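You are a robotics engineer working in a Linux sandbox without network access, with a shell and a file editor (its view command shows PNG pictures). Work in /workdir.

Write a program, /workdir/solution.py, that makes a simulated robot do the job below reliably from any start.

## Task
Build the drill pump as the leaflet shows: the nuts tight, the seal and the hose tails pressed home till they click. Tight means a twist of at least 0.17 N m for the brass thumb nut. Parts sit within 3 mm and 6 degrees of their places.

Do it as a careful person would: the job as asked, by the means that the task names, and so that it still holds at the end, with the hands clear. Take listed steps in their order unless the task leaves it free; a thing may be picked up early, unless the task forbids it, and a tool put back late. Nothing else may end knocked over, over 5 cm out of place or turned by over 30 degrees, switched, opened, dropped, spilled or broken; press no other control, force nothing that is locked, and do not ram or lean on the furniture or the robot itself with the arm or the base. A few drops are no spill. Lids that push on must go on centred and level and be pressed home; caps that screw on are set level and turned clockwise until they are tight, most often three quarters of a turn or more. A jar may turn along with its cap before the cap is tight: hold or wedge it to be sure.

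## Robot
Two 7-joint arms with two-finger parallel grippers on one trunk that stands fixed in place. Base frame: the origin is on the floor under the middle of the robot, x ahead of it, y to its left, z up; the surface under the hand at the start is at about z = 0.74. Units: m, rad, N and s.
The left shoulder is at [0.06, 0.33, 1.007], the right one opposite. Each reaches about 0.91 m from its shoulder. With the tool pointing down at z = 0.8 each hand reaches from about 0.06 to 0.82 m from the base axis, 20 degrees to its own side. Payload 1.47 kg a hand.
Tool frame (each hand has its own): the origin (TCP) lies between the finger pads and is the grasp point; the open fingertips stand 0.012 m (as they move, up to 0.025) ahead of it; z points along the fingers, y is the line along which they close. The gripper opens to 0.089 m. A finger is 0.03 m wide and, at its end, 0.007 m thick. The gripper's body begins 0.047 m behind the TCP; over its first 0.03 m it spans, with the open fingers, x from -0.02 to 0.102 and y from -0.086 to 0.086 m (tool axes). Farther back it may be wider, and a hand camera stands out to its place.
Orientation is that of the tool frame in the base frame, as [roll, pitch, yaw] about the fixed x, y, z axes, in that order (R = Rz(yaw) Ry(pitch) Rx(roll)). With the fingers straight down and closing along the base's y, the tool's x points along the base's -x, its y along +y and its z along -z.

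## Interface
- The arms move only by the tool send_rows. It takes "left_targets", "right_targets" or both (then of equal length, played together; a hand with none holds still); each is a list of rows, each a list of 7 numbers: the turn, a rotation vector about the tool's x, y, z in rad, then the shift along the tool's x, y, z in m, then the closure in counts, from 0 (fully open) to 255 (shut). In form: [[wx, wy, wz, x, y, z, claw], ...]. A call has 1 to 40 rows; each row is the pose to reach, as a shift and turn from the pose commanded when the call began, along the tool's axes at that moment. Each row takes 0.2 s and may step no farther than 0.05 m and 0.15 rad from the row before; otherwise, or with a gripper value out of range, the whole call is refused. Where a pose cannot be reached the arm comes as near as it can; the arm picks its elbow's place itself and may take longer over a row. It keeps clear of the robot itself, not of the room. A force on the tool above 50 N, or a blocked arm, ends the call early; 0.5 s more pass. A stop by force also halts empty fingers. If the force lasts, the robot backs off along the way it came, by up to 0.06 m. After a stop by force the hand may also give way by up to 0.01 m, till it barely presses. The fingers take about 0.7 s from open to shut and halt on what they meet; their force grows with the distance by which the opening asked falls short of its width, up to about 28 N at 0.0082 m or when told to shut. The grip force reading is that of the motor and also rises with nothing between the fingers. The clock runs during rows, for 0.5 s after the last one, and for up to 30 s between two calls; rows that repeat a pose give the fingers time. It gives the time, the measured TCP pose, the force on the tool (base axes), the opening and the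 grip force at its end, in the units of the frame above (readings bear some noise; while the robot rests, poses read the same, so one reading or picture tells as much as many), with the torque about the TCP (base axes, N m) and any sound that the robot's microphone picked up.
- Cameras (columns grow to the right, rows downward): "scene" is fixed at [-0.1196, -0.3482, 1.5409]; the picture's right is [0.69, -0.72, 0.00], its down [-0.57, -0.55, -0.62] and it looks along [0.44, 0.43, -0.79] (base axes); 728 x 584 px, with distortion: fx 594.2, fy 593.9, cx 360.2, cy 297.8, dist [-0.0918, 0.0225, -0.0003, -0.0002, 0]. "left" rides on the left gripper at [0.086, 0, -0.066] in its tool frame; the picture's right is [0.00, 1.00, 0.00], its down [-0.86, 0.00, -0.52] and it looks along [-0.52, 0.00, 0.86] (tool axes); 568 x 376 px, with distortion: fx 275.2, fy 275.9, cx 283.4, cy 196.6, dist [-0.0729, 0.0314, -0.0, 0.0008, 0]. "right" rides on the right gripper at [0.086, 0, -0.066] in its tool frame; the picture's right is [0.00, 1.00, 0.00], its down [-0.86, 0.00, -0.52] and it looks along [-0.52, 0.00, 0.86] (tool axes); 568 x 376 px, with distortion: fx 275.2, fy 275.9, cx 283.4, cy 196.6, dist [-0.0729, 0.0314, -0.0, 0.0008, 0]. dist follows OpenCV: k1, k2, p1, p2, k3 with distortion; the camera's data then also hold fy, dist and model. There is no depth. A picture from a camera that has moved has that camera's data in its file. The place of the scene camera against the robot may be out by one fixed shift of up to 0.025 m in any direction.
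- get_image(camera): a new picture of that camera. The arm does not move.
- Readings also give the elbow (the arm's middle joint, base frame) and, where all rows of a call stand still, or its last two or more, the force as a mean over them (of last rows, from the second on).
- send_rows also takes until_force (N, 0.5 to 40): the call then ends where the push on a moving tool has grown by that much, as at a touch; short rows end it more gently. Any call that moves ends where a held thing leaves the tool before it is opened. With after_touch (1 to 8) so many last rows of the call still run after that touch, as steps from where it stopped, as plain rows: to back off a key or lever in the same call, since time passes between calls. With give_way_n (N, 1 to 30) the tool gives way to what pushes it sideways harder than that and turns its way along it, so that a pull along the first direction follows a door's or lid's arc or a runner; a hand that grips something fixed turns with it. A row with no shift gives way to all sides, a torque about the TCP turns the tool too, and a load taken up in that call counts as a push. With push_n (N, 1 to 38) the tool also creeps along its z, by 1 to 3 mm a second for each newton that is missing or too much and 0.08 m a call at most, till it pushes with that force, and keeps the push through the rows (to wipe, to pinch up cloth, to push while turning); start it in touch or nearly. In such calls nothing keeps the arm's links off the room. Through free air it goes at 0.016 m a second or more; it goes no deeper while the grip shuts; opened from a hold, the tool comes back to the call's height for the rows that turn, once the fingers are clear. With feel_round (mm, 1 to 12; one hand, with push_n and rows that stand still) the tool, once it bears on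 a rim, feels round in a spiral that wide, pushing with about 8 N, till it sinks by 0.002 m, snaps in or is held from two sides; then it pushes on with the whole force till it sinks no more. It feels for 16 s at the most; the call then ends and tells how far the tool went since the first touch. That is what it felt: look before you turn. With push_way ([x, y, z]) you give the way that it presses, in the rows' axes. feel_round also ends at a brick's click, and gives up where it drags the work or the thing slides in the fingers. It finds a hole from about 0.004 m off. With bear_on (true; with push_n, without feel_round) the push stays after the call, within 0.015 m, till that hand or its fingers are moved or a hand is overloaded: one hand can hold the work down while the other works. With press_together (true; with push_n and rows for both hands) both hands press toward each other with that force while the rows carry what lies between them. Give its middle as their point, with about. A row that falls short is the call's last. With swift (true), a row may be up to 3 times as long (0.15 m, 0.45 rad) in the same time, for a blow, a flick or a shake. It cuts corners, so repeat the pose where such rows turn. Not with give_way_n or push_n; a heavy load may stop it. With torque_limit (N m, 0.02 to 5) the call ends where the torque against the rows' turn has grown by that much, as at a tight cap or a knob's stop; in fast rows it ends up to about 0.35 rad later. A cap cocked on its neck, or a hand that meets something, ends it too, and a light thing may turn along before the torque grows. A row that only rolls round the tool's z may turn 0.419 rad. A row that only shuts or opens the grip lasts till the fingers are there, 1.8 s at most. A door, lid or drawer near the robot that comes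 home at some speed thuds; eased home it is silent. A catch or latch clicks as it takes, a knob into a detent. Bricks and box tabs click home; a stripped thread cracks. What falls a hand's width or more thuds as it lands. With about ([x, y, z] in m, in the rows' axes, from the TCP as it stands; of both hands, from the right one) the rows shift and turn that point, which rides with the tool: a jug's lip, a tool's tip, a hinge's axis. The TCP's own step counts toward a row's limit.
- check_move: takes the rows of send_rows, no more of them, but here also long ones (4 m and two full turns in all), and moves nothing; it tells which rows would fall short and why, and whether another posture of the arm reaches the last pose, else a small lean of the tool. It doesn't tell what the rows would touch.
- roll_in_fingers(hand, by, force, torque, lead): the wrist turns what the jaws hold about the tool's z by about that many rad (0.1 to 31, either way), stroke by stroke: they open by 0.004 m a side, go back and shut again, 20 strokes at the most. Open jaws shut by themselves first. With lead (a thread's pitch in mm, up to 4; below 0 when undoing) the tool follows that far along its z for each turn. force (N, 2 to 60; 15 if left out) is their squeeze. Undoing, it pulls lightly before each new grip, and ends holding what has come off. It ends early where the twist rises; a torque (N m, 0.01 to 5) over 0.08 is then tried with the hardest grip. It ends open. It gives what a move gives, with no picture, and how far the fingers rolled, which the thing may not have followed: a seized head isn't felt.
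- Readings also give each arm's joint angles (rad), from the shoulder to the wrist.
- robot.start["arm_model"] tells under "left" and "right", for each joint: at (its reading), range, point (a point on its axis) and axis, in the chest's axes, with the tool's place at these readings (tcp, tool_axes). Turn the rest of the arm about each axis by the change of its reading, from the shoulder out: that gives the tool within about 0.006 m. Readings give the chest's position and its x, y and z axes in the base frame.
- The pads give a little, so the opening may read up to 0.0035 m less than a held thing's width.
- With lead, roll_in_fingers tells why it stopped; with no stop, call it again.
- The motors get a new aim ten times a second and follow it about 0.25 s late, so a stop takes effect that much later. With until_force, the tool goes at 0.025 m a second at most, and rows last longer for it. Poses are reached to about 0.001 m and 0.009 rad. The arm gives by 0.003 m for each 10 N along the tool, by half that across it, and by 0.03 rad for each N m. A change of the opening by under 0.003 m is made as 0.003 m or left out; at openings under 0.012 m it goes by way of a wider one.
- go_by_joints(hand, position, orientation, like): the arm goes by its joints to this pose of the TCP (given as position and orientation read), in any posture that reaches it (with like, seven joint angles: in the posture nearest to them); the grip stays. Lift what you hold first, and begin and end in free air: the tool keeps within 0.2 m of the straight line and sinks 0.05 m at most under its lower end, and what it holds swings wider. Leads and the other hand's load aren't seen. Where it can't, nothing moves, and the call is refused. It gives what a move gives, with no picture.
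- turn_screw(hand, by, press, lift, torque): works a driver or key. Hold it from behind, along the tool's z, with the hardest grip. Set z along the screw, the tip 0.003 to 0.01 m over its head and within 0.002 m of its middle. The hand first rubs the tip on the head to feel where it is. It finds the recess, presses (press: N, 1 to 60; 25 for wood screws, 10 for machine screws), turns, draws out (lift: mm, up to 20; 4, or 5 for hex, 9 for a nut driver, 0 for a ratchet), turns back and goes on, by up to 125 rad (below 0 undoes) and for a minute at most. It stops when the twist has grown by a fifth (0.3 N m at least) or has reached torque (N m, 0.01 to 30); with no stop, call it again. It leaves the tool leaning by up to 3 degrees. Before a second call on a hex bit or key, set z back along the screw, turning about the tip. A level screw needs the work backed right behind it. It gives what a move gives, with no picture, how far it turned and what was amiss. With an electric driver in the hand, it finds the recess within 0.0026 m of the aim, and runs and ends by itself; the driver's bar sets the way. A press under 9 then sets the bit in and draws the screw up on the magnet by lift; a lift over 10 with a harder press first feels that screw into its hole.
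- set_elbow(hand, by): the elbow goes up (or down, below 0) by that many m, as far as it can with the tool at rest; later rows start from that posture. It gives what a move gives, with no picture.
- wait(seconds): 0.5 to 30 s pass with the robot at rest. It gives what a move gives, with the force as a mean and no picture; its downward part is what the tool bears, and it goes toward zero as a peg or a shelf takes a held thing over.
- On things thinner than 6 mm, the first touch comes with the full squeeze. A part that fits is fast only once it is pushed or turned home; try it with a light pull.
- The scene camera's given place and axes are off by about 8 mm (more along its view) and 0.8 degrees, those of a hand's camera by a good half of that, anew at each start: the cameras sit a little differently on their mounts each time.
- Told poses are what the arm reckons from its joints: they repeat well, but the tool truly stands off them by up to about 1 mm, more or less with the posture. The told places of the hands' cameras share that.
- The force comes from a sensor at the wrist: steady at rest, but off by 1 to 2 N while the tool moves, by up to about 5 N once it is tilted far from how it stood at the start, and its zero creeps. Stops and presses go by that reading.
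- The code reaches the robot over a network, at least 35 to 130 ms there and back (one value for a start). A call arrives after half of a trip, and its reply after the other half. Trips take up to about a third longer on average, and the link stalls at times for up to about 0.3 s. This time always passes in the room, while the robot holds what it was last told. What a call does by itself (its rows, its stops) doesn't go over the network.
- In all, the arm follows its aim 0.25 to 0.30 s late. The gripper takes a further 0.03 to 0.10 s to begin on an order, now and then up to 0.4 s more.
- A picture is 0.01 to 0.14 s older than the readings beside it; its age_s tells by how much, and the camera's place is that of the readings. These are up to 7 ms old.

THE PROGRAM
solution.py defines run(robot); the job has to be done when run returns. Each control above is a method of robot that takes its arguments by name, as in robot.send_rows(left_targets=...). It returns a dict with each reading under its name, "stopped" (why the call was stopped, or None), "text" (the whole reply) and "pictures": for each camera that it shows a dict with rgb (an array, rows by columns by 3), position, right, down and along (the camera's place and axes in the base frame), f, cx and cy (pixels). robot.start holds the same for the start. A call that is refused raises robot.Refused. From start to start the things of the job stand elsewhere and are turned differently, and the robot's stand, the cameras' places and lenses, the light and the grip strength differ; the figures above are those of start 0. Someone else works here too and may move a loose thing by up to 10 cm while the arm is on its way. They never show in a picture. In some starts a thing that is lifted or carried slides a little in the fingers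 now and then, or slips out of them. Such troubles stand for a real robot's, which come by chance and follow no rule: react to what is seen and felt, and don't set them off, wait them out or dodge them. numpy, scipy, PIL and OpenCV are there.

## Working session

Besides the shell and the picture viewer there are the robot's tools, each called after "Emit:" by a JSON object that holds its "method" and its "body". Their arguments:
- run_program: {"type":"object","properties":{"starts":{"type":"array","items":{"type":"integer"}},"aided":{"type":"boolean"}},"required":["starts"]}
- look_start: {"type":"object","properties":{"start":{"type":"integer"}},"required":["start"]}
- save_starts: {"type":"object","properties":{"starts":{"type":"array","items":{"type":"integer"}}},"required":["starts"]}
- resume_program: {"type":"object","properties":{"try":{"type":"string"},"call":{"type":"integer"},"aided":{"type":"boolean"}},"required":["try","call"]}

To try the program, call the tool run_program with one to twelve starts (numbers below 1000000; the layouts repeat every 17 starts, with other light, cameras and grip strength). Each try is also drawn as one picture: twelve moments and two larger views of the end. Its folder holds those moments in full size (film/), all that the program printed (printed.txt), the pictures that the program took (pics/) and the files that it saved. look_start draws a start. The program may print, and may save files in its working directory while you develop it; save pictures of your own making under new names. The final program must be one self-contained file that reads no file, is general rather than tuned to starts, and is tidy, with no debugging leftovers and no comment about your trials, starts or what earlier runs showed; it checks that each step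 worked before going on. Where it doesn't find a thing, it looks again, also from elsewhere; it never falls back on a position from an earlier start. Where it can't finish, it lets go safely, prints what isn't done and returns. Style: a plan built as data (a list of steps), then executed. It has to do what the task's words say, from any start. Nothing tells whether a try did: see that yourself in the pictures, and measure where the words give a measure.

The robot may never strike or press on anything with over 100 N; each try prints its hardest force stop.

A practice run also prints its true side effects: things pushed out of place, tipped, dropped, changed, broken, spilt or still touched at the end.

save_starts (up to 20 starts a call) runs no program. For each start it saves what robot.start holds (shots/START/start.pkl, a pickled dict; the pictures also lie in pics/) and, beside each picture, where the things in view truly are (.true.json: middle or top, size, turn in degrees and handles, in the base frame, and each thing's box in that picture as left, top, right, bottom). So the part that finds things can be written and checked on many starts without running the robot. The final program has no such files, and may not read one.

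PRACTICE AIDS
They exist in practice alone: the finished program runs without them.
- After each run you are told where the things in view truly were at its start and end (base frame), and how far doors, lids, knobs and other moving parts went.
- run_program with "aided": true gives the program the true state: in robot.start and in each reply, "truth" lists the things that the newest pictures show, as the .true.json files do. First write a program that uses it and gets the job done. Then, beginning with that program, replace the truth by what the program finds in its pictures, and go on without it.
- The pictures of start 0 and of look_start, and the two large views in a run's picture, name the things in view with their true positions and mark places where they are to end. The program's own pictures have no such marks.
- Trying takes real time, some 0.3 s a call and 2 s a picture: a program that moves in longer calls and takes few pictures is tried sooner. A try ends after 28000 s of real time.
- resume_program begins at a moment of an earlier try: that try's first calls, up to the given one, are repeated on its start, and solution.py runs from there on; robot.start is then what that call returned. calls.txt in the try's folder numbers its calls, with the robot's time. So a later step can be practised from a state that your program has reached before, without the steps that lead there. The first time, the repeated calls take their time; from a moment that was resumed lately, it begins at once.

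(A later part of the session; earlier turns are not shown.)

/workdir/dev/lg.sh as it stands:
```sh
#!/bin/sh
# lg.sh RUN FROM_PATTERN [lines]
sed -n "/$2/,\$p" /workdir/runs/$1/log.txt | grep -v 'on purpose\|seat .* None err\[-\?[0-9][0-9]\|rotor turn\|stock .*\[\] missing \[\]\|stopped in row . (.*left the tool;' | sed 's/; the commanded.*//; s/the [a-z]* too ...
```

Emit:
{"method": "run_program", "body": {"starts": [151,152,153,154], "aided": true}}

```text
start 151: the program ran to its end; ended at 1506 s after 587 calls; force stops 0; side effects: none; picture: runs/047_start151/film.png
truly, at the start (base frame, m): pump rotor middle [0.581, -0.131, 0.782], turned 13.0 degrees; pump vane middle [0.29, 0.22, 0.764], turned 0.0 degrees; pump vane middle [0.29, 0.175, 0.764], turned 0.0 degrees; pump vane middle [0.29, 0.13, 0.764], turned 0.0 degrees; pump vane middle [0.29, 0.085, 0.764], turned 0.0 degrees; pump gasket middle [0.477, -0.235, 0.763], turned -90.0 degrees; pump cover middle [0.506, 0.145, 0.763], turned 76.0 degrees; brass thumb nut middle [0.255, -0.051, 0.761], turned 151.0 degrees; brass thumb nut middle [0.53, 0.006, 0.761], turned 7.0 degrees; brass thumb nut middle [0.228, -0.18, 0.761], turned -63.0 degrees; shaft seal middle [0.387, 0.245, 0.758], turned 100.0 degrees; hose tail middle [0.528, -0.043, 0.764], turned 35.0 degrees; hose tail middle [0.316, -0.029, 0.764], turned 65.0 degrees; pump body middle [0.426, -0.03, 0.784], turned -90.0 degrees; pump parts board middle [0.39, -0.03, 0.753], turned -90.0 degrees; chalk reel middle [0.495, -0.416, 0.794], turned -78.0 degrees
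truly, at the end (base frame, m): pump rotor middle [0.482, -0.028, 0.798], turned -178.0 degrees; pump vane middle [0.29, 0.22, 0.764], turned 0.0 degrees; pump vane middle [0.29, 0.13, 0.764], turned 0.0 degrees; pump vane middle [0.29, 0.085, 0.764], turned 0.0 degrees; pump gasket middle [0.488, -0.028, 0.794], turned -88.0 degrees; pump cover middle [0.477, -0.023, 0.806], turned 32.0 degrees; brass thumb nut middle [0.255, -0.051, 0.761], turned 151.0 degrees; brass thumb nut middle [0.547, 0.007, 0.761], turned 17.0 degrees; brass thumb nut middle [0.527, -0.027, 0.811], turned -1.0 degrees; shaft seal middle [0.481, -0.029, 0.816], turned 166.0 degrees; hose tail middle [0.67, -0.043, 0.753], turned -170.0 degrees; hose tail middle [0.478, 0.047, 0.806], turned -46.0 degrees
shoved on purpose 45
lay the gasket on: the pump body is not where it was
lay the gasket on: the gasket is hemmed in
lay the gasket on: the gasket is not down in its seat
shoved on purpose -38
tighten nut 1: the pump body is not where it was
shoved on purpose 52
set hose tail 1 into its port: the pump body is not where it was
set hose tail 1 into its port: the pump body is not in sight
set hose tail 1 into its port: the pump body is not in sight
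set hose tail 1 into its port: the pump body is not in sight
set hose tail 1 into its port: the pump body is not in sight
set hose tail 1 into its port: the pump body is not in sight
set hose tail 1 into its port: the pump body is not in sight
set hose tail 1 into its port: the pump body is not in sight
The pump is built.
real 2708

start 152: the program ran to its end; ended at 732 s after 304 calls; force stops 0; side effects: none; picture: runs/047_start152/film.png
truly, at the start (base frame, m): pump rotor middle [0.431, 0.023, 0.791], turned -152.0 degrees; pump vane middle [0.44, 0.22, 0.764], turned 0.0 degrees; pump vane middle [0.44, 0.175, 0.764], turned 0.0 degrees; pump vane middle [0.44, 0.13, 0.764], turned 0.0 degrees; pump vane middle [0.44, 0.085, 0.764], turned 0.0 degrees; pump gasket middle [0.627, -0.235, 0.763], turned -90.0 degrees; pump cover middle [0.656, 0.178, 0.763], turned -136.0 degrees; brass thumb nut middle [0.694, -0.08, 0.761], turned -40.0 degrees; brass thumb nut middle [0.444, -0.053, 0.761], turned 85.0 degrees; brass thumb nut middle [0.381, -0.048, 0.761], turned 14.0 degrees; shaft seal middle [0.684, 0.062, 0.758], turned 117.0 degrees; hose tail middle [0.481, -0.16, 0.764], turned 47.0 degrees; hose tail middle [0.68, 0.001, 0.764], turned -28.0 degrees; pump body middle [0.576, -0.03, 0.784], turned -90.0 degrees; pump parts board middle [0.54, -0.03, 0.753], turned -90.0 degrees; earplug box middle [0.525, -0.415, 0.791], turned -98.0 degrees
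truly, at the end (base frame, m): pump rotor middle [0.617, -0.027, 0.798], turned 1.0 degrees; pump vane middle [0.44, 0.22, 0.764], turned 0.0 degrees; pump vane middle [0.44, 0.13, 0.764], turned 0.0 degrees; pump vane middle [0.44, 0.085, 0.764], turned 0.0 degrees; pump gasket middle [0.624, -0.027, 0.794], turned -89.0 degrees; pump cover middle [0.624, -0.027, 0.806], turned -89.0 degrees; brass thumb nut middle [0.694, -0.08, 0.761], turned -40.0 degrees; brass thumb nut middle [0.444, -0.053, 0.761], turned 85.0 degrees; brass thumb nut middle [0.663, -0.026, 0.811], turned 139.0 degrees; shaft seal middle [0.617, -0.027, 0.816], turned -172.0 degrees; hose tail middle [0.615, 0.049, 0.806], turned 137.0 degrees; hose tail middle [0.698, 0.007, 0.763], turned 36.0 degrees
shoved on purpose 46
lay the gasket on: the pump body is not where it was
no shove the left arm has no way to its goal
no shove the right arm has no way to its goal
The pump is built.
real 722

start 153: the program ran to its end; ended at 869 s after 364 calls; force stops 0; side effects: none; picture: runs/047_start153/film.png
truly, at the start (base frame, m): pump rotor middle [0.277, -0.025, 0.791], turned 117.0 degrees; pump vane middle [0.29, 0.27, 0.764], turned 0.0 degrees; pump vane middle [0.29, 0.225, 0.764], turned 0.0 degrees; pump vane middle [0.29, 0.18, 0.764], turned 0.0 degrees; pump vane middle [0.29, 0.135, 0.764], turned 0.0 degrees; pump gasket middle [0.477, -0.185, 0.763], turned -90.0 degrees; pump cover middle [0.541, 0.209, 0.763], turned 65.0 degrees; brass thumb nut middle [0.54, -0.031, 0.761], turned 85.0 degrees; brass thumb nut middle [0.581, 0.014, 0.751], turned 97.0 degrees; brass thumb nut middle [0.209, -0.246, 0.751], turned 98.0 degrees; shaft seal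 middle [0.554, 0.09, 0.758], turned 69.0 degrees; hose tail middle [0.541, -0.075, 0.764], turned 17.0 degrees; hose tail middle [0.298, -0.172, 0.764], turned -110.0 degrees; earplug box middle [0.375, -0.365, 0.791], turned -98.0 degrees; chalk reel middle [0.495, -0.366, 0.794], turned -78.0 degrees; pump body middle [0.426, 0.02, 0.784], turned -90.0 degrees
truly, at the end (base frame, m): pump rotor middle [0.413, 0.02, 0.798], turned 90.0 degrees; pump vane middle [0.29, 0.27, 0.764], turned 0.0 degrees; pump vane middle [0.29, 0.18, 0.764], turned 0.0 degrees; pump vane middle [0.29, 0.135, 0.764], turned 0.0 degrees; pump gasket middle [0.42, 0.021, 0.794], turned -90.0 degrees; pump cover middle [0.42, 0.02, 0.806], turned -90.0 degrees; brass thumb nut middle [0.459, 0.02, 0.811], turned 153.0 degrees; brass thumb nut middle [0.581, 0.014, 0.751], turned 97.0 degrees; brass thumb nut middle [0.209, -0.246, 0.751], turned 98.0 degrees; shaft seal middle [0.413, 0.02, 0.816], turned 157.0 degrees; hose tail middle [0.555, -0.072, 0.761], turned 23.0 degrees; hose tail middle [0.413, 0.096, 0.806], turned 42.0 degrees
shoved on purpose 53
lay the gasket on: the pump body is not where it was
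shoved on purpose -35
tighten nut 1: the pump body is not where it was
shoved on purpose -33
set hose tail 1 into its port: the pump body is not where it was
The pump is built.
real 808

start 154: the program ran to its end; ended at 1135 s after 455 calls; force stops 0; side effects: none; picture: runs/047_start154/film.png
truly, at the start (base frame, m): pump rotor middle [0.302, 0.107, 0.779], turned 17.0 degrees; pump vane middle [0.39, 0.32, 0.764], turned 0.0 degrees; pump vane middle [0.39, 0.275, 0.764], turned 0.0 degrees; pump vane middle [0.39, 0.23, 0.764], turned 0.0 degrees; pump vane middle [0.39, 0.185, 0.764], turned 0.0 degrees; pump gasket middle [0.577, -0.135, 0.763], turned -90.0 degrees; pump cover middle [0.625, 0.253, 0.763], turned -88.0 degrees; brass thumb nut middle [0.406, -0.169, 0.761], turned -110.0 degrees; brass thumb nut middle [0.67, -0.054, 0.751], turned 92.0 degrees; brass thumb nut middle [0.31, -0.157, 0.751], turned 87.0 degrees; shaft seal middle [0.664, 0.147, 0.754], turned -168.0 degrees; hose tail middle [0.334, -0.13, 0.764], turned -76.0 degrees; hose tail middle [0.304, -0.085, 0.752], turned -144.0 degrees; earplug box middle [0.475, -0.315, 0.791], turned -98.0 degrees; chalk reel middle [0.595, -0.316, 0.794], turned -78.0 degrees; pump body middle [0.526, 0.07, 0.784], turned -90.0 degrees
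truly, at the end (base frame, m): pump rotor middle [0.559, 0.073, 0.798], turned -101.0 degrees; pump vane middle [0.39, 0.32, 0.764], turned 0.0 degrees; pump vane middle [0.39, 0.275, 0.764], turned 0.0 degrees; pump vane middle [0.39, 0.23, 0.764], turned 0.0 degrees; pump gasket middle [0.565, 0.072, 0.794], turned -101.0 degrees; pump cover middle [0.565, 0.072, 0.806], turned -101.0 degrees; brass thumb nut middle [0.604, 0.064, 0.811], turned -64.0 degrees; brass thumb nut middle [0.67, -0.054, 0.751], turned 92.0 degrees; brass thumb nut middle [0.31, -0.157, 0.751], turned 87.0 degrees; shaft seal middle [0.558, 0.073, 0.816], turned 62.0 degrees; hose tail middle [0.574, 0.148, 0.806], turned -7.0 degrees; hose tail middle [0.304, -0.085, 0.752], turned -144.0 degrees
shoved on purpose 55
lay the gasket on: the pump body is not where it was
shoved on purpose -60
tighten nut 1: the pump body is not where it was
shoved on purpose 38
set hose tail 1 into its port: the pump body is not where it was
set hose tail 1 into its port: the pump body is not in sight
set hose tail 1 into its port: the pump body is not in sight
set hose tail 1 into its port: the pump body is not in sight
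The pump is built.
real 1599
```

```bash
cd /workdir; ls runs | tail -20; wc -l src/*; cat build.sh; sh dev/lg.sh 047_start151 'set hose tail 1' 30
```

```text
043_start137
043_start138
044_start139
044_start140
044_start141
044_start142
044_start143
044_start144
044_start145
044_start146
044_start147
044_start148
044_start149
044_start150
045_start141
046_start141
047_start151
047_start152
047_start153
047_start154
   89 src/00_head.py
  227 src/10_shapes.py
  257 src/20_vision.py
  170 src/30_arm.py
  102 src/40_parts.py
  340 src/50_scene.py
  219 src/60_planner.py
  429 src/70_job.py
 1833 total
#!/bin/sh
# build.sh [SKIP list]: with an argument, the logging build
cd /workdir
if [ $# -eq 0 ]; then cat src/*.py > solution.py; else (cat src/*.py dev/log.py; echo "SKIP = $1") > solution.py; fi
python -c "import ast;ast.parse(open('solution.py').read())" && wc -l solution.py
== set hose tail 1 into its port (t797, real 813, v78)
pick hose tail right cost11.1 final=False part [289, -30, 764] tilt89.7 yaw-0.7 tooltilt 0>0
v78 side hose tail True m0.71 moved[-4, -1, -0][-0, 0, 0] err[0, -0, -0]
v79 close hose tail True m0.72 moved[0, 0, 0][-0, 0, 0] err[0, 0, -0]
v80 grip m0.44  err[0, 0, -0]
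t857 r until3 at [485, 134, 781] w50.0 FORCE
let go at [467, 152, 764] tilt89.9 yaw-61.5 w50.0
pick hose tail right cost6.4 final=True part [467, 152, 764] tilt89.9 yaw-61.5 tooltilt 45>45
v81 side hose tail True m0.76 moved[3, -2, 4][7, 9, 0] err[0, 0, 0]
pick hose tail right cost9.7 final=True part [471, 150, 768] tilt101.2 yaw140.1 tooltilt 56>45
v82 side hose tail True m0.74 moved[0, -0, 0][-0, 0, 0] err[0, 0, 0]
v83 close hose tail True m0.78 moved[0, 0, 0][0, 1, -1] err[0, 0, -0]
v84 grip m0.60  err[-0, 0, 0]
v84 confirm pump body False m0.13 moved[0, 0, 0][0, -0, -0] err[-47, -2, 0]
TROUBLE in insert the pump body is not where it was w13.5
v85 grip m0.65  err[-0, -0, 0]
t902 r until3 at [285, -115, 804] w13.5 FORCE
let go at [275, -134, 752] tilt0.2 yaw-119.8 w13.5
TROUBLE in look_again the pump body is not in sight w88.3
TROUBLE in look_again the pump body is not in sight w88.8
TROUBLE in look_again the pump body is not in sight w88.3
TROUBLE in look_again the pump body is not in sight w88.8
TROUBLE in look_again the pump body is not in sight w88.3
TROUBLE in look_again the pump body is not in sight w88.8
TROUBLE in look_again the pump body is not in sight w88.3
pick hose tail right cost2.9 final=True part [274, -134, 752] tilt0.0 yaw-119.8 tooltilt 15>15
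v166 close hose tail True m0.67 moved[1, -0, -0][-0, 0, -0] err[0, -0, 0]
v167 grip m0.62  err[0, -0, 0]
let go at [478, 46, 783] tilt0.3 yaw167.0 w13.2
== press hose tail 1 home (t1485, real 2683, v169)
```

```bash
cd /workdir; cat src/50_scene.py
```

```text
# ---------------------------------------------------------------- the scene

SURE, PLAUSIBLE = 0.55, 0.35        # merits of a fit


class Relief:
    """The height of whatever stands on the table, seen from straight above."""

    CORNER, SIZE = np.array([-100, -700]), np.array([1000, 1400])

    def __init__(self, things, table):
        self.hulls = sorted((placed(thing.pose, hull) for thing in things for hull in thing.shape.hulls),
                            key=lambda hull: hull[:, 2].max())
        self.table, self.maps = table, {}

    def heights(self, points, margin):
        """The greatest height within the margin of each point."""
        if margin not in self.maps:
            self.maps[margin] = np.full(self.SIZE[::-1], self.table, np.float32)
            for hull in self.hulls:
                outline = cv2.convexHull(np.rint(hull[:, :2] - self.CORNER).astype(np.int32))
                cv2.fillConvexPoly(self.maps[margin], outline, hull[:, 2].max())
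                cv2.polylines(self.maps[margin], [outline], True, hull[:, 2].max(), max(1, 2 * margin))
        cells = np.clip(points[..., :2] - self.CORNER + 0.5, 0, self.SIZE - 1).astype(int)
        return self.maps[margin][cells[..., 1], cells[..., 0]]

    def lack(self, poses, points, margin):
        """How far each pose has to rise for its points to be over everything within the margin."""
        if poses.ndim > 2 and len(poses) > 200:
            return np.concatenate([self.lack(half, points, margin) for half in np.array_split(poses, 2)])
        points = placed(poses, points)
        return (self.heights(points, margin) - points[..., 2]).max(-1)


def upright(thing, pose):
    """The pose without its tilt; the thing's middle stays."""
    return about(Thing(thing.shape, pose).middle, frame(rotation_by(swing(pose[:3, 2], Z)))) @ pose


def volume(middle, x_span, y_span, heights, step):
    """A grid of points about a middle: heights, rows, columns."""
    axes = heights, np.arange(-y_span, y_span + 1, step), np.arange(-x_span, x_span + 1, step)
    return middle + np.stack(np.meshgrid(*axes, indexing="ij")[::-1], -1)


class Scene:
    """Where the board, the pump body and the parts are thought to be."""

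    def __init__(self, arms):
        self.arms = arms
        self.shoulders = [Thing(SHOULDER, shift(*arm.chain.shoulder)) for arm in arms]
        self.board = self.body = self.surroundings = None
        self.loose, self.fitted = [], []
        self.rotor_turn = 0.0           # degrees, in the body
        self.leaflets = leaflets(272, 0.36)

    @property
    def level(self):
        return self.board.pose[2, 3]

    def things(self, but=None):
        things = [self.board, self.body, self.surroundings] + self.loose + self.fitted
        return [thing for thing in things if thing is not but]

    def relief(self, but=None):
        return Relief(self.things(but) + self.shoulders + [Thing(self.leaflets, self.board.pose)], self.level + TABLE)

    def showing(self, views, thing, others=None):
        """The nearest few views that have a thing in sight."""
        points = placed(thing.pose, thing.shape.corners[::5])
        views = [view for view in views if view.shows(points, others or self.things(but=thing)).mean() > 0.3]
        return sorted(views, key=lambda view: norm(view.pose[:3, 3] - thing.middle))[:4]

    def pump(self):
        """The body and the round parts that are fitted on it, as one kind of thing."""
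        solids = list(BODY.solids)
        for part in self.fitted:
            for solid in filter(attrgetter("is_round"), part.shape.solids):
                centre = placed(inv(self.body.pose) @ part.pose, np.array([solid.centre]))[0]
                solids.append(solid._replace(centre=centre, bore_at=centre[:2]))
        return Kind("pump", 1, Shape(solids), blue, 1, attitudes([0], range(0, 360, 6))) if self.fitted else BODY_KIND

    def find_body(self, views, level):
        """Searches the table for the pump body, of which a cover leaves only the ends blue; gives its pose or None."""
        kind, grid = self.pump(), volume((500, 0, level), 300, 350, [20], 5)
        steps = sorted(lattice(55 * bool(self.fitted), 55), key=norm)
        for spot, step in product(islice(likely_places(kind, views, [], grid), 8), steps):
            poses = [shift(*(spot + step)[:2], level) @ pose for pose in kind.lies]
            near = sorted(views, key=lambda view: -view.shows(placed(poses[0], BODY.corners)).mean())[:3]
            pose, merit = search(kind, near, [], poses, lattice(36, 3), slack(10, 10, 1, 10))
            if merit > 0.45:
                return upright(Thing(BODY, pose), shift(z=level - pose[2, 3]) @ pose)
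        return None

    def set_up(self, body_pose):
        """Starts from the body and the board that it stands on."""
        self.body, self.board = Part(BODY_KIND, body_pose), Thing(BOARD, body_pose @ shift(-35))
        self.surroundings = Thing(SURROUNDINGS, self.board.pose)

    def calibrate(self, views):
        """Fits the body, the board and the cameras' mounts together; tells whether that worked."""
        pair = [self.body, self.board]
        fit(pair, views, pair, (24, 20, 16, 12, 10, 8, 6, 4, 3, 2, 1.5, 1.5), slack(20, 5, 1, 5), cameras=self.arms)
        if min(agreement(thing, views, pair) for thing in pair) < 0.45:
            return False
        level = (self.body.pose[2, 3] + self.board.pose[2, 3]) / 2
        for thing in pair:
            thing.pose = upright(thing, shift(z=level - thing.pose[2, 3]) @ thing.pose)
        self.surroundings.pose = self.board.pose
        points = placed(self.board.pose, volume(0, 150, 270, [0], 15).reshape(-1, 3))
        for arm in self.arms:
            colours = [view.at(view.image, view.pixels(points[view.shows(points, pair)]))
                       for view in views if view.arm is arm]
            arm.white_balance = BOARD_COLOUR / np.median(np.vstack(colours), 0)
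        return True

    def fit_board(self, view):
        fit([self.board], [view], self.things(), (4, 3, 2, 1.5), slack(1, 0.01, 0.01, 0.1))

    def move_body(self, pose):
        change = pose @ inv(self.body.pose)
        for part in [self.body] + self.fitted:
            part.pose = change @ part.pose

    def slot_of(self, part, pose):
        """The slot of the rack in which a vane of this pose stands, or None."""
        return next((slot for slot in self.board.pose @ RACK if part.kind is VANE_KIND
                     and norm(slot[:3, 3] - pose[:3, 3]) < 5 and angle_between(pose[:3, 2], Z) < 12), None)

    def supports(self):
        return Relief([self.board, self.body] + self.fitted, self.level + TABLE)

    def settled(self, part):
        """The part's pose without the slight tilt or the slight gap to its support that a fit leaves."""
        kind, pose, support = part.kind, part.pose, self.supports().heights(part.middle, 0)
        if kind is VANE_KIND and pose[2, 2] < -0.5:
            pose = pose @ kind.alikes[-1]
        is_flat = kind is VANE_KIND and part.middle[2] < support + 4.2 and abs(pose[2, 1]) > 0.9       # too low to lean
        for axis in pose[:3, :3].T if kind is VANE_KIND else [pose[:3, 2]]:
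            if abs(axis[2]) > (0.9 if is_flat else np.cos(3.2 / max(18, part.shape.radius))):
                pose = about(part.middle, frame(rotation_by(swing(axis, np.sign(axis[2]) * Z)))) @ pose
        slot = self.slot_of(part, pose)
        if slot is not None:
            return kind.nearest_alike(slot, pose)
        gaps = np.r_[self.level + np.array([TABLE, 0, RAILS]), support] - placed(pose, part.shape.corners)[:, 2].min()
        gap = min(gaps[(part.middle[2] + gaps > support + 1.5) | (kind is not VANE_KIND)], key=abs)
        return shift(z=gap * (abs(gap) < 4)) @ pose

    def confirm(self, part, views, held=(), least=PLAUSIBLE):
        """Fits a part anew near its pose; tells whether it is still there."""
        start = self.settled(part)
        tilt = 0.1 if abs(start[2, :3]).max() > 0.9999 else 3
        pose, part.merit = start, 0.0
        for span, spins in ((2, range(-1, 2)), (8, range(-9, 10, 3))):
            poses = [about(part.middle, turn(Z, spin)) @ start for spin in spins]
            if part.merit < 0.62:
                found = search(part.kind, views, self.things(but=part) + list(held), poses, lattice(span, 1),
                               slack(3, 0.5, tilt, 3))
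                pose, part.merit = max((pose, part.merit), found, key=lambda result: result[1])
        if part.merit < least:
            return False
        if part is self.body:
            self.move_body(pose)
        else:
            part.pose = self.settled(Part(part.kind, pose))
        return True

    def fit_rotor(self, views, held=()):
        """Measures how far the rotor has turned in the body."""
        rotor, seat = self.fitted[0], self.body.pose @ ROTOR_SEAT
        poses = [seat @ turn(Z, self.rotor_turn + spin) for spin in range(-42, 43, 3)]
        pose, _ = search(ROTOR_KIND, views, self.things(but=rotor) + list(held), poses, lattice(1, 1),
                         slack(1, 0.1, 0.1, 3))
        self.rotor_turn = np.degrees(rotation_vector(inv(seat) @ pose)[2])
        rotor.pose = seat @ turn(Z, self.rotor_turn)

    def fitted_at(self, kind, seat):
        return next((part for part in self.fitted
                     if part.kind is kind and norm(part.pose[:2, 3] - seat[:2, 3]) < 8), None)

    def check_seat(self, kind, seat, views):
        """Notes whether the pictures show a part down in its seat, and gives it if so."""
        self.fitted = [part for part in self.fitted if part is not self.fitted_at(kind, seat)]
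        part = Part(kind, seat)
        if kind is VANE_KIND:       # down in its slot it has a grey top, and does not hide the rotor round it
            lines = ((-6, 0, 7, 0), (-12.3, -3, -12.3, 3), (-6, 6.5, 5, 6.5), (-6, -6.5, 5, -6.5))
            top, behind, *flanks = (placed(seat, stretch((*ends[:2], 24), (*ends[2:], 24))[:, :3]) for ends in lines)
            votes = [view.share(grey, top) > 0.5 > max(view.share(grey, line[view.shows(line, self.things())])
                                                       for line in (behind, *flanks))
                     for view in views if view.shows(np.vstack([top, behind]), self.things()).all()]
            is_seated = sum(votes) > 0.4 * len(votes)
        else:
            heights = np.arange(-THREAD - 1 if kind is NUT_KIND else -2, kind.entry + 8)
            views = self.showing(views, part) or views[:1]
            pose, merit = search(kind, views, self.things(), [seat], lattice(0, 1, heights), slack(0.4, 2, 2, 1))
            height, core = pose[2, 3] - seat[2, 3], placed(pose, kind.shape.core)
            hue = max(view.share(kind.colour, core[view.shows(core, self.things())]) for view in views)
            is_seated = merit > 0.25 and hue > 0.15 and height < 2.8 and angle_between(pose[:3, 2], Z) < 5
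            if kind is COVER_KIND:      # its outline is that of the gasket, which it has to hide
                is_seated &= max(view.share(red, placed(shift(z=-1.5) @ seat, GASKET.core)) for view in views) < 0.1
            part.pose = shift(z=height if height < -1.5 and kind is NUT_KIND else 0) @ seat
        if is_seated:
            self.loose = [other for other in self.loose if self.is_new(other, [part])]
            self.fitted.append(part)
        return part if is_seated else None

    def missing(self, kind):
        return kind.count - sum(part.kind is kind for part in self.loose + self.fitted)

    @staticmethod
    def is_new(part, known):
        return all(norm(part.middle - other.middle) > 10 for other in known)

    def neighbours(self, part):
        """The loose parts that leave a finger no room beside a part."""
        return [other for other in self.loose if other is not part
                and norm(other.middle - part.middle) < other.shape.radius + part.shape.radius + 20]

    def is_covered(self, part):
        """Whether a part would lie under a loose one, as a shadow does, or a vane in the pump, as an empty slot."""
        core = placed(part.pose, part.shape.core)
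        if part.kind is VANE_KIND and part.middle[2] < self.supports().heights(part.middle, 0):
            return True
        return any(other.hides(part.middle + 500 * Z, core, 1).mean() > 0.2 for other in self.loose)

    def locate(self, kind, spot, views, others, span):
        """The best fit of a part about a spot, however it lies and on whatever."""
        supports = self.supports()
        heights = supports.heights(spot + lattice(span + 8, 4), 0)
        floors = np.arange(min(heights.min(), self.level), heights.max() + 2, 4)
        part = Part(kind, shift(*spot[:2], np.median(heights)))
        views = self.showing(views, part, others)
        if views:
            poses = [shift(*spot[:2], floors.mean()) @ pose for pose in kind.lies]
            part.pose, part.merit = search(kind, views, others, poses, lattice(span, 2, floors - floors.mean()),
                                           slack(10, 5, 15, 15))
        if kind.folds != ROUND and part.merit > 0.2:
            poses = [part.pose @ turn(Z, spin) for spin in range(0, 360 // kind.folds, 5)]
            part.pose, part.merit = search(kind, views, others, poses, lattice(2, 1), slack(5, 5, 10, 5))
        part.pose = self.settled(part)
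        return part

    def tell_side(self, seal, view, former):
        """Turns a seal's pose over if need be: its outline fits either way up, but only its flat face is even."""
        others, facing = self.things(but=seal), unit(view.pose[:3, 3] - seal.middle) @ seal.pose[:3, 2]
        spokes = placed(seal.pose, np.array([(*polar(radius, bearing), 13 * (facing > 0)) for bearing, radius
                                             in product(range(0, 360, 15), np.linspace(10, 15.6, 8))]))
        light = view.at(view.image, view.pixels(spokes)).mean(1).reshape(-1, 8) + 8
        light = light[view.shows(spokes, others).reshape(-1, 8).all(1)]
        if abs(facing) > 0.35 and len(light) > 8:
            is_over = (np.mean(light.max(1) > 1.7 * light.min(1)) > 0.3) == (facing > 0)
        else:
            is_over = seal.pose[:3, 2] @ former[:3, 2] < 0
        if is_over:
            over = seal.pose @ about(SEAL.middle, turn(X, 180))
            pose, _ = search(SEAL_KIND, [view], others, [over], lattice(3, 1), slack(3, 1, 5, 3))
            seal.pose = SEAL_KIND.nearest_alike(self.settled(Part(SEAL_KIND, pose)), former)

    def look_closely(self, part, view, doubt_tilt=False):
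        """Fits a loose part to a picture from near by; tells whether it is there, or close to there."""
        former = part.pose
        is_there = self.confirm(part, [view], least=0.15 if part.kind is VANE_KIND else PLAUSIBLE)
        if (doubt_tilt or part.merit < SURE) and self.slot_of(part, part.pose) is None:
            other = self.locate(part.kind, part.middle, [view], self.things(but=part), 24)
            known = set(self.loose + self.fitted) - {part}
            if other.merit > max(PLAUSIBLE, part.merit + 0.05) and self.is_new(other, known):
                part.pose, part.merit, is_there = part.kind.nearest_alike(other.pose, part.pose), other.merit, True
        if is_there and part.kind is SEAL_KIND:
            self.tell_side(part, view, former)
        return is_there

    def find(self, kind, views, tries):
        """Searches for the parts of a kind that are not accounted for.

        On the pump, and among the leaflets' pictures of the parts, a fit has to be better to count.
        """
        missing = self.missing(kind)
        alike = [part for part in self.loose + self.fitted if part.kind.colour is kind.colour]
        regions = [(self.body, volume(0, 54, 54, [45, 60], 3), [], tries // 6 * bool(self.fitted), SURE - 0.05),
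                   (self.body, volume(0, 66, 102, [10, 22], 3), alike, tries // 4 * bool(self.fitted), PLAUSIBLE),
                   (self.board, volume((40, 0, 0), 240, 330, [-5, 8, 30, 55], 3), alike, tries, PLAUSIBLE),
                   (self.board, volume((310, 0, 0), 45, 330, [0], 3), alike, tries // 2, SURE - 0.07)]
        found = {}
        for base, region, left_out, count, least in regions:
            for spot in islice(likely_places(kind, views, left_out, placed(base.pose, region)), count * (missing > 0)):
                if sum(part.merit > SURE for part in found) >= missing:
                    break
                part = self.locate(kind, spot, views, self.things(), max(12, 0.65 * kind.shape.radius))
                part.merit -= 0.1 * (len(self.showing(views, part)) < 2)        # one picture is easily fitted
                if kind is VANE_KIND and (abs(placed(inv(self.board.pose), spot[None])[0, :2]) > (165, 290)).any():
                    part.merit -= 0.17          # a vane does not roll: off the board it is more likely a shadow
                if part.merit > least and self.is_new(part, [*found, *alike]) and not self.is_covered(part):
                    found[part] = part.merit - least / 2
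        self.loose += sorted(found, key=found.get, reverse=True)[:missing]

    def find_in_slot(self, vane, views, is_in_rack):
        """Looks for a vane that sticks out of a slot of the rack or the rotor, upright or cocked."""
        near, lowest = self.showing(views, vane), vane.middle[2] - 2
        if near and self.missing(VANE_KIND) and self.is_new(vane, self.loose):
            poses = [vane.pose @ about(VANE.middle, turn(Y, tilt)) for tilt in range(-90, 90, 12)]
            if is_in_rack:
                self.confirm(vane, near)
            if vane.merit < SURE:
                pose, merit = search(VANE_KIND, near, self.things(), poses, lattice(6, 1.5, range(0, 9, 2)),
                                     slack(3, 3, 8, 2))
                if merit > max(SURE - 0.1, vane.merit + 0.05):
                    vane.pose, vane.merit = pose, merit
            if vane.merit > PLAUSIBLE and (is_in_rack or vane.middle[2] > lowest):
                self.loose.append(vane)

    def find_pump(self, views):
        """Brings the body's pose up to date, and sets new views right by it and the board."""
        near = self.showing(views, self.body)
        if near and not self.confirm(self.body, near):
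            pose = self.find_body(views, self.level)
            if pose is not None:
                self.move_body(pose)
            if not self.confirm(self.body, self.showing(views, self.body) or views, least=0.2):
                raise Trouble("the pump body is not in sight")
        for view in views:
            fit([self.body, self.board], [view], self.things(), (5, 4, 3, 2, 1.5), slack(*[1e-4] * 4),
                cameras=[view], camera_doubt=slack(0.7, 0.7, 0.1, 0.1))

    def take_stock(self, views, tries):
        """Brings the loose parts up to date."""
        for part in list(self.loose):
            near = self.showing(views, part)
            if near and not (part.merit > SURE and self.confirm(part, near)):
                self.loose.remove(part)
        for slot in self.board.pose @ RACK:
            self.find_in_slot(Part(VANE_KIND, slot), views, is_in_rack=True)
        for seat in self.fitted[0].pose @ inv(ROTOR_SEAT) @ VANE_SEATS if self.fitted else ():
            if not self.fitted_at(VANE_KIND, seat):
                self.find_in_slot(Part(VANE_KIND, shift(z=15) @ seat), views, is_in_rack=False)
        for kind in KINDS:
            self.find(kind, views, tries)
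        for part in self.loose:     # the leaflets stand behind even a part that has rolled far
            x, _, z = placed(inv(self.board.pose) @ part.pose, part.shape.corners).T
            if x.max() > 265:
                self.leaflets = leaflets(max(272, (x - 0.7 * (z - TABLE)).max() + 3), 0.7)
```

```bash
cd /workdir; cat src/70_job.py
```

```text
# ---------------------------------------------------------------- the job

Step = namedtuple("Step", "words action kind seat", defaults=[None] * 2)        # seat: in the body's frame

BOARD_LEVEL, HIGH = 752.0, 1020.0
HOVER = 55.0                        # over a grip, for a picture
TIGHT = 0.25                        # N m

# Views, as the spot looked at (y towards the arm's own side), the distance, and the tool's yaw and lean.
OVERVIEWS = [(460, 0, 430, 180, -31), (400, 120, 400, 180, -20), (400, -120, 400, 180, -20)]
SURVEY = [(0, 0, 280, 180, 0), (-35, 120, 310, 270, -8), (-35, 140, 300, 90, -31), (0, 0, 280, 90, 0),
          (-35, 60, 300, 15, -5)]


class Job:
    """The two arms at work, one at a time; the other waits at its side."""

    def __init__(self, robot):
        self.arms = [Arm(robot, hand) for hand in ("left", "right")]
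        self.scene = Scene(self.arms)
        self.arm = self.arms[1]
        self.move = None                # the move of the part in the fingers
        self.shunned = []               # arms and tool poses that did not work, with the price of another try

    # ------------------------------------------------------------ getting about

    def points(self):
        """Points of the hand and its load, in the tool's frame."""
        width = round(self.arm.width)
        load = [placed(inv(self.move.grip), skin(self.move.part.shape.solids, 8))] if self.move else []
        return np.vstack([*gripper_points(width, width), *load])

    def shun(self, pose, price=4):
        self.shunned.append((self.arm, pose, price))

    def way(self, start, goal, height):
        """Rows to a height over a goal, from where the arm has to be able to go on down to it."""
        rows = way_across(self.arm, self.scene.relief(), start, shift(z=height) @ goal, self.points())
        if rows is None or not self.arm.reaches([start, *rows, goal]):
            self.shun(goal, 12)
            self.shun(start, 6)
            raise NoWay(f"the {self.arm.hand} arm has no way to its goal")
        return rows

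    def swing(self, pose):
        """Goes by the joints to a pose high up, if need be upright first."""
        self.arm.rise(BOARD_LEVEL + 165)
        try:
            self.arm.swing_to(pose)
        except Trouble:
            self.arm.swing_to(shift(*pose[:3, 3]) @ pointing(heading(pose)))
            self.arm.go(pose)

    def over_board(self, yaw):
        return shift(*self.scene.board.pose[:2, 3] + (0, 60 * self.arm.side), HIGH) @ pointing(yaw)

    def park(self, step=None):
        if self.scene.board and self.arm.pose[2, 3] < BOARD_LEVEL + 165:
            self.arm.travel(self.way(self.arm.pose, self.over_board(heading(self.arm.pose)), 0))
        self.swing(shift(120, 760 * self.arm.side, HIGH) @ pointing(-90 * self.arm.side))

    def take_over(self, arm):
        if arm is not self.arm:
            self.park()
            self.arm = arm

    def approach(self, arm, pose, opening, height=HOVER):
        """Brings a hand over a pose, its fingers set to an opening."""
        is_parked = arm is not self.arm
        self.take_over(arm)
        if is_parked:
            self.swing(self.over_board(heading(pose)))
        arm.set_opening(opening)
        arm.travel(self.way(arm.pose, pose, height))

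    # ------------------------------------------------------------ looking

    def views_about(self, arm, spot, wanted):
        """Pictures with the fingers wide open; a view that the arm cannot get to is left out."""
        self.take_over(arm)
        arm.rise(BOARD_LEVEL + 165)
        arm.set_opening(WIDEST)
        views = []
        for x, y, distance, yaw, lean in wanted:
            with suppress(Trouble):
                self.swing(viewing(np.add(spot, (x, y * arm.side, 0)), distance, yaw * arm.side, lean))
                views.append(arm.look())
        return views

    def survey(self, spot):
        arms = sorted(self.arms, key=lambda arm: arm is not self.arm)
        views = [view for arm in arms for view in self.views_about(arm, spot, SURVEY)]
        if len({view.arm for view in views}) < 2:
            raise Trouble("an arm cannot get over the board")
        return views

    def get_bearings(self, step):
        scene = self.scene
        for overview in OVERVIEWS:
            views = self.views_about(self.arms[0], (0, 0, BOARD_LEVEL), [overview])
            pose = scene.find_body(views, BOARD_LEVEL) if views else None
            if pose is not None:
                scene.set_up(pose)
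                views += self.survey(pose[:3, 3])
                if scene.calibrate(views):
                    scene.find_pump(views)
                    scene.take_stock(views, 12)
                    return
        scene.board = None
        raise Trouble("the pump body is not in sight")

    def look_again(self, step, attempt):
        """Surveys the board anew, each time from somewhat elsewhere."""
        scene = self.scene
        views = self.survey(scene.board.pose[:3, 3] + (35, 0, 0) + (*polar(min(70, 35 * attempt), 135 * attempt), 0))
        scene.find_pump(views)
        if step.kind is VANE_KIND:
            scene.fit_rotor(scene.showing(views, scene.body) or views)
        if step.kind:
            scene.check_seat(step.kind, self.seat_of(step), views)
        scene.take_stock(views, 12 + 6 * attempt)

    def seat_of(self, step):
        return self.scene.body.pose @ turn(Z, self.scene.rotor_turn * (step.kind is VANE_KIND)) @ step.seat

    def find_seat(self, step, view, held):
        """Fits the pump to a picture from near by; gives the step's seat."""
        if not self.scene.confirm(self.scene.body, [view], held):
            raise Trouble("the pump body is not where it was")
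        if step.kind is VANE_KIND:
            self.scene.fit_rotor([view], held)
        return self.seat_of(step)

    def check_grip(self, view):
        """Notes if the held part has clearly slid or turned between the pads."""
        part, tool = self.move.part, self.arm.pose
        part.pose = tool @ inv(self.move.grip)
        pads = (0, 0, fingertips(self.arm.width) - 6)
        across = unit(np.cross(tool[:3, 1], part.middle - view.pose[:3, 3]))

        def best(pitches, slides, doubt):
            poses = [tool @ about(pads, turn(Y, pitch)) @ inv(self.move.grip) for pitch in pitches]
            return search(part.kind, [view], [], poses, np.outer(slides, across),
                          np.r_[doubt, 0.5, doubt, np.radians([0.5, 3.5, 0.5])], tool[:3, :3])

        near, far = best([0], [0], 1), best(range(-36, 37, 4), range(-12, 13), 3)
        pose, part.merit = far if far[1] > max(0.4, near[1] + 0.1) else near
        change = norm(placed(pose, part.shape.core) - placed(part.pose, part.shape.core), axis=1).max()
        if part.merit > 0.3 and part.kind is not VANE_KIND and change > 1.7:
            self.move, part.pose = self.move._replace(grip=inv(pose) @ tool), pose

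    def check_hold(self):
        if abs(self.arm.width - self.move.hold.width) > 2.5:
            raise Trouble(f"the {self.move.part.kind.name} has slipped")

    # ------------------------------------------------------------ handling

    def planner(self, part):
        return Planner(self.scene, part, self.arm, self.shunned)

    def see_tilt(self, move):
        """Looks at a part from the side, since a picture from over its grip does not tell how it slopes."""
        pose = self.planner(move.part).side_view(move)
        if pose is not None:
            with suppress(NoWay):
                self.approach(move.arm, pose, move.hold.opening, 0)
                self.scene.look_closely(move.part, self.arm.look(), doubt_tilt=True)

    def line_up(self, move):
        """Brings the fingers over a part; tells whether the move, seen from there, can go on as planned."""
        part, planned = move.part, move.part.pose @ move.grip

        def is_as_planned():
            pose = part.pose @ move.grip
            return norm(pose[:3, 3] - planned[:3, 3]) < 8 and norm(rotation_vector(inv(pose) @ planned)) < 0.15

        if part.pose[2, 2] < 0.999:
            self.see_tilt(move)
        if not is_as_planned():
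            return False
        try:
            self.approach(move.arm, part.pose @ move.grip, move.hold.opening)
            view = self.arm.look()
            self.scene.fit_board(view)
            if not self.scene.look_closely(part, view):
                self.scene.loose.remove(part)
                self.shun(planned)          # glare may hide it from this side
                raise Trouble(f"the {part.kind.name} is not where it was")
            self.way(part.pose @ move.grip, move.goal @ move.grip, 20)
        except NoWay:
            return False
        return is_as_planned()

    def pick(self, move):
        """Grips the part under the fingers and lifts it."""
        arm, part, hold, pose = move.arm, move.part, move.hold, move.part.pose @ move.grip
        ends, _ = gripper_points(round(hold.width), round(hold.opening))
        pose = shift(z=np.clip(self.scene.relief(but=part).lack(pose, ends, 0) + 1, 0, 2)) @ pose
        arm.go_over(pose)
        if arm.feel(shift(z=3) @ pose, 5):
            arm.feel(shift(z=-hold.dip) @ pose, 3, stride=1.5)
        if arm.pose[2, 3] - pose[2, 3] > 1.5:
            self.shun(pose)
            raise Trouble(f"the fingers met something beside the {part.kind.name}")
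        arm.set_opening(0)
        if abs(arm.width - hold.width) > 2.5:
            self.shun(pose)
            raise Trouble(f"the fingers did not get the {part.kind.name}")
        self.shun(pose, 2)          # should the part be left behind, another grip comes first
        self.scene.loose.remove(part)
        self.move = move._replace(grip=inv(part.pose) @ arm.pose)
        arm.travel(arm.rows(arm.pose, shift(z=30) @ arm.pose, stride=8))

    def push_free(self, push):
        arm = push.arm
        self.approach(arm, push.start, 0)
        self.shun(push.start)
        arm.go_over(push.start)
        if push.is_on_top:
            arm.feel(shift(z=-3) @ push.start, 4)
            arm.follow([arm.pose] * 2 + arm.rows(arm.pose, shift(*push.way) @ arm.pose, stride=3), push_n=5)
        elif arm.feel(push.start, 4):
            arm.feel(shift(*push.way) @ arm.pose, 8)

    def carry(self):
        """Takes the held part to a place over its goal."""
        self.arm.travel(self.way(self.arm.pose, self.move.goal @ self.move.grip, 20))
        self.check_hold()

    def let_go(self):
        """Opens the fingers and draws them up; gives the part, at its last known pose."""
        part, arm = self.move.part, self.arm
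        part.pose = arm.pose @ inv(self.move.grip)
        arm.set_opening(self.move.hold.opening)
        self.move = None
        arm.rise(arm.pose[2, 3] + HOVER)
        return part

    def lay_down(self):
        self.carry()
        self.check_grip(self.arm.look())
        pose = self.move.goal @ self.move.grip
        self.arm.go_over(pose)
        self.arm.feel(shift(z=-3) @ pose, 3, stride=2.5)
        part = self.let_go()
        part.pose = shift(z=self.scene.relief().lack(part.pose, part.shape.corners, 0).clip(-12, 0)) @ part.pose
        self.scene.loose.append(part)

    def height_over(self, seat):
        self.check_hold()
        return (self.arm.pose @ inv(self.move.grip))[2, 3] - seat[2, 3]

    def insert(self, step):
        """Lowers the held part into its seat, until it can be left to sink."""
        arm, kind = self.arm, step.kind
        caught = kind.release + 0.4 * (kind.entry - kind.release)
        self.carry()
        hover = arm.pose
        for attempt in range(3):
            view = arm.look()
            self.check_grip(view)
            if attempt and self.move.part.merit < 0.2 and kind is not VANE_KIND:
                break
            seat = kind.nearest_alike(self.find_seat(step, view, [self.move.part]), self.move.goal)
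            arm.go_over(seat @ self.move.grip)
            arm.feel(shift(z=kind.release) @ seat @ self.move.grip, 4, stride=2.5)
            if self.height_over(seat) > caught:
                arm.bear_down()
            if self.height_over(seat) > caught:
                arm.bear_down(feel_round=3)
                self.check_grip(arm.look())
            if self.height_over(seat) < caught + 0.5:
                return
            arm.rise(hover[2, 3])
        self.shun(self.move.goal @ self.move.grip)
        raise Trouble(f"the {kind.name} does not go in")

    def straighten_rotor(self):
        """Turns the rotor square to the body, by the vane that is held in its slot."""
        angle, axis = self.scene.rotor_turn, self.scene.body.pose[:3, 3]
        if abs(angle) > 2.5:
            self.arm.follow([about(axis, turn(Z, -share * angle)) @ self.arm.pose
                             for share in np.linspace(0, 1, 2 + int(abs(angle) / 3))], until_force=8)

    def see_seated(self, step):
        """Takes a picture of the step's seat and gives the part in it."""
        view = self.arm.look()
        held = [Part(step.kind, self.seat_of(step))]
        part = self.scene.check_seat(step.kind, self.find_seat(step, view, held), [view])
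        if part is None:
            raise Trouble(f"the {step.kind.name} is not down in its seat")
        return part

    def choose_move(self, step):
        """The best move of a part for the step, or of one that is in its way; a part that is hemmed in is pushed."""
        scene, kind, seat = self.scene, step.kind, self.seat_of(step)
        parts = [part for part in scene.loose if part.kind is kind]
        if not parts:
            raise Trouble(f"no loose {kind.name} is in sight")
        on_the_seat = [part for part in parts if norm(part.middle - Part(kind, seat).middle) < kind.shape.radius + 38]
        planners = [self.planner(part) for part in on_the_seat or parts]
        move = next_move(planners, seat)
        if np.isinf(move.cost):
            neighbours = {other for planner in planners for other in scene.neighbours(planner.part)}
            move = min([move] + [self.planner(other).move_aside() for other in neighbours], key=cost_of)
        if np.isinf(move.cost):
            push = min((planner.push() for planner in planners), key=cost_of)
            if np.isfinite(push.cost):
                self.push_free(push)
            else:                   # it may have been a shadow: search afresh
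                scene.loose = [part for part in scene.loose if part.kind is not kind]
            raise Trouble(f"the {kind.name} is hemmed in")
        return move

    def put_in(self, step):
        """Takes a part to its seat, by way of other places where it has to be gripped anew."""
        scene, kind = self.scene, step.kind
        for _ in range(12):
            if scene.fitted_at(kind, self.seat_of(step)):
                return
            move = self.choose_move(step)
            if not self.line_up(move):
                continue
            self.pick(move)
            if move.is_final:
                self.insert(step)
                if kind is VANE_KIND:
                    self.straighten_rotor()
                self.let_go()
                self.see_seated(step)
            else:
                self.lay_down()
        raise Trouble(f"the {kind.name} cannot be brought to its seat")

    def stand_over(self, step, height, narrow, wide):
        """Brings the fingers over the part in the step's seat; gives their pose at a height on it."""
        self.put_in(step)
        part = self.scene.fitted_at(step.kind, self.seat_of(step))
        arm, stance = self.planner(part).stance(height, narrow, wide)
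        self.approach(arm, part.pose @ stance, wide)
        pose = self.see_seated(step).pose @ stance
        arm.go_over(pose)
        return pose

    def tighten(self, step):
        pose, arm = self.stand_over(step, 6, 24, 32), self.arm
        if not arm.feel(pose, 5):
            raise Trouble("the fingers met something beside the nut")
        is_tight = arm.roll(TIGHT)
        arm.rise(pose[2, 3] + HOVER)
        if not is_tight:
            raise Trouble("the nut does not get tight")
        if self.see_seated(step).pose[2, 3] > self.seat_of(step)[2, 3] - THREAD + 2:
            raise Trouble("the nut is not down on the cover")

    def press(self, step):
        """Presses a part home with the fingertips, until it clicks."""
        opening = 17 if step.kind is SEAL_KIND else 0
        pose, arm = self.stand_over(step, step.kind.shape.corners[:, 2].max(), opening, opening), self.arm
        clicks = arm.clicks
        arm.feel(shift(z=2) @ pose, 5)
        for force in (26, 36):
            if arm.clicks == clicks:
                arm.feel(shift(z=-20) @ pose, force, stride=1)
        arm.rise(pose[2, 3] + HOVER)
        if arm.clicks == clicks:
            raise Trouble(f"the {step.kind.name} does not click")

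    # ------------------------------------------------------------ steps

    def free_hand(self):
        """Puts down what is still held, and lifts the open fingers clear."""
        arm = self.arm
        if self.move and arm.width > 2:
            self.move = Planner(self.scene, self.move.part, arm, []).way_down(self.move)
            with suppress(Trouble):
                self.lay_down()
        if self.move and arm.width > 2:
            arm.feel(shift(z=min(0, self.scene.relief().lack(arm.pose, self.points(), 0))) @ arm.pose, 3)
        if self.move:
            self.let_go()
        elif arm.opening == 0 and arm.width > 2:
            arm.set_opening(arm.width + 8)
        arm.rise(BOARD_LEVEL + 165)

    def do(self, step):
        """Tries a step, with a new look round after each mishap; tells whether it got done."""
        self.shunned = []
        for attempt in range(13):
            try:
                if attempt and self.scene.board:
                    self.look_again(step, attempt - 1)
                step.action(self, step)
                return True
            except (Trouble, ValueError) as trouble:        # the latter from a fit with nothing to go on
                print(f"{step.words}: {trouble}")
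                with suppress(Trouble):
                    self.free_hand()
        return False


def make_plan():
    def put(words, kind, seat):
        return Step(words, Job.put_in, kind, seat)

    plan = [Step("find the pump body and the parts", Job.get_bearings),
            put("set the rotor into the body", ROTOR_KIND, ROTOR_SEAT)]
    plan += [put(f"slide vane {k + 1} into its slot", VANE_KIND, seat) for k, seat in enumerate(VANE_SEATS)]
    plan += [put("lay the gasket on", GASKET_KIND, shift(z=40)), put("set the cover on", COVER_KIND, shift(z=43))]
    for k, stud in enumerate(STUDS):
        nut = put(f"set nut {k + 1} on its stud", NUT_KIND, shift(*stud, 56))
        plan += [nut, nut._replace(words=f"tighten nut {k + 1}", action=Job.tighten)]
    seal = put("set the seal on the shaft", SEAL_KIND, shift(z=59))
    plan += [seal, seal._replace(words="press the seal home", action=Job.press)]
    for k, port in enumerate(PORTS):
        tail = put(f"set hose tail {k + 1} into its port", TAIL_KIND, shift(*port, 30))
        plan += [tail, tail._replace(words=f"press hose tail {k + 1} home", action=Job.press)]
    return plan + [Step("take the hands away", Job.park)]


def run(robot):
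    job, plan = Job(robot), make_plan()
    for number, step in enumerate(plan):
        if not job.do(step):
            with suppress(Trouble):
                job.park()
            print("Not done: " + "; ".join(step.words for step in plan[number:]) + ".")
            return
    print("The pump is built.")
```

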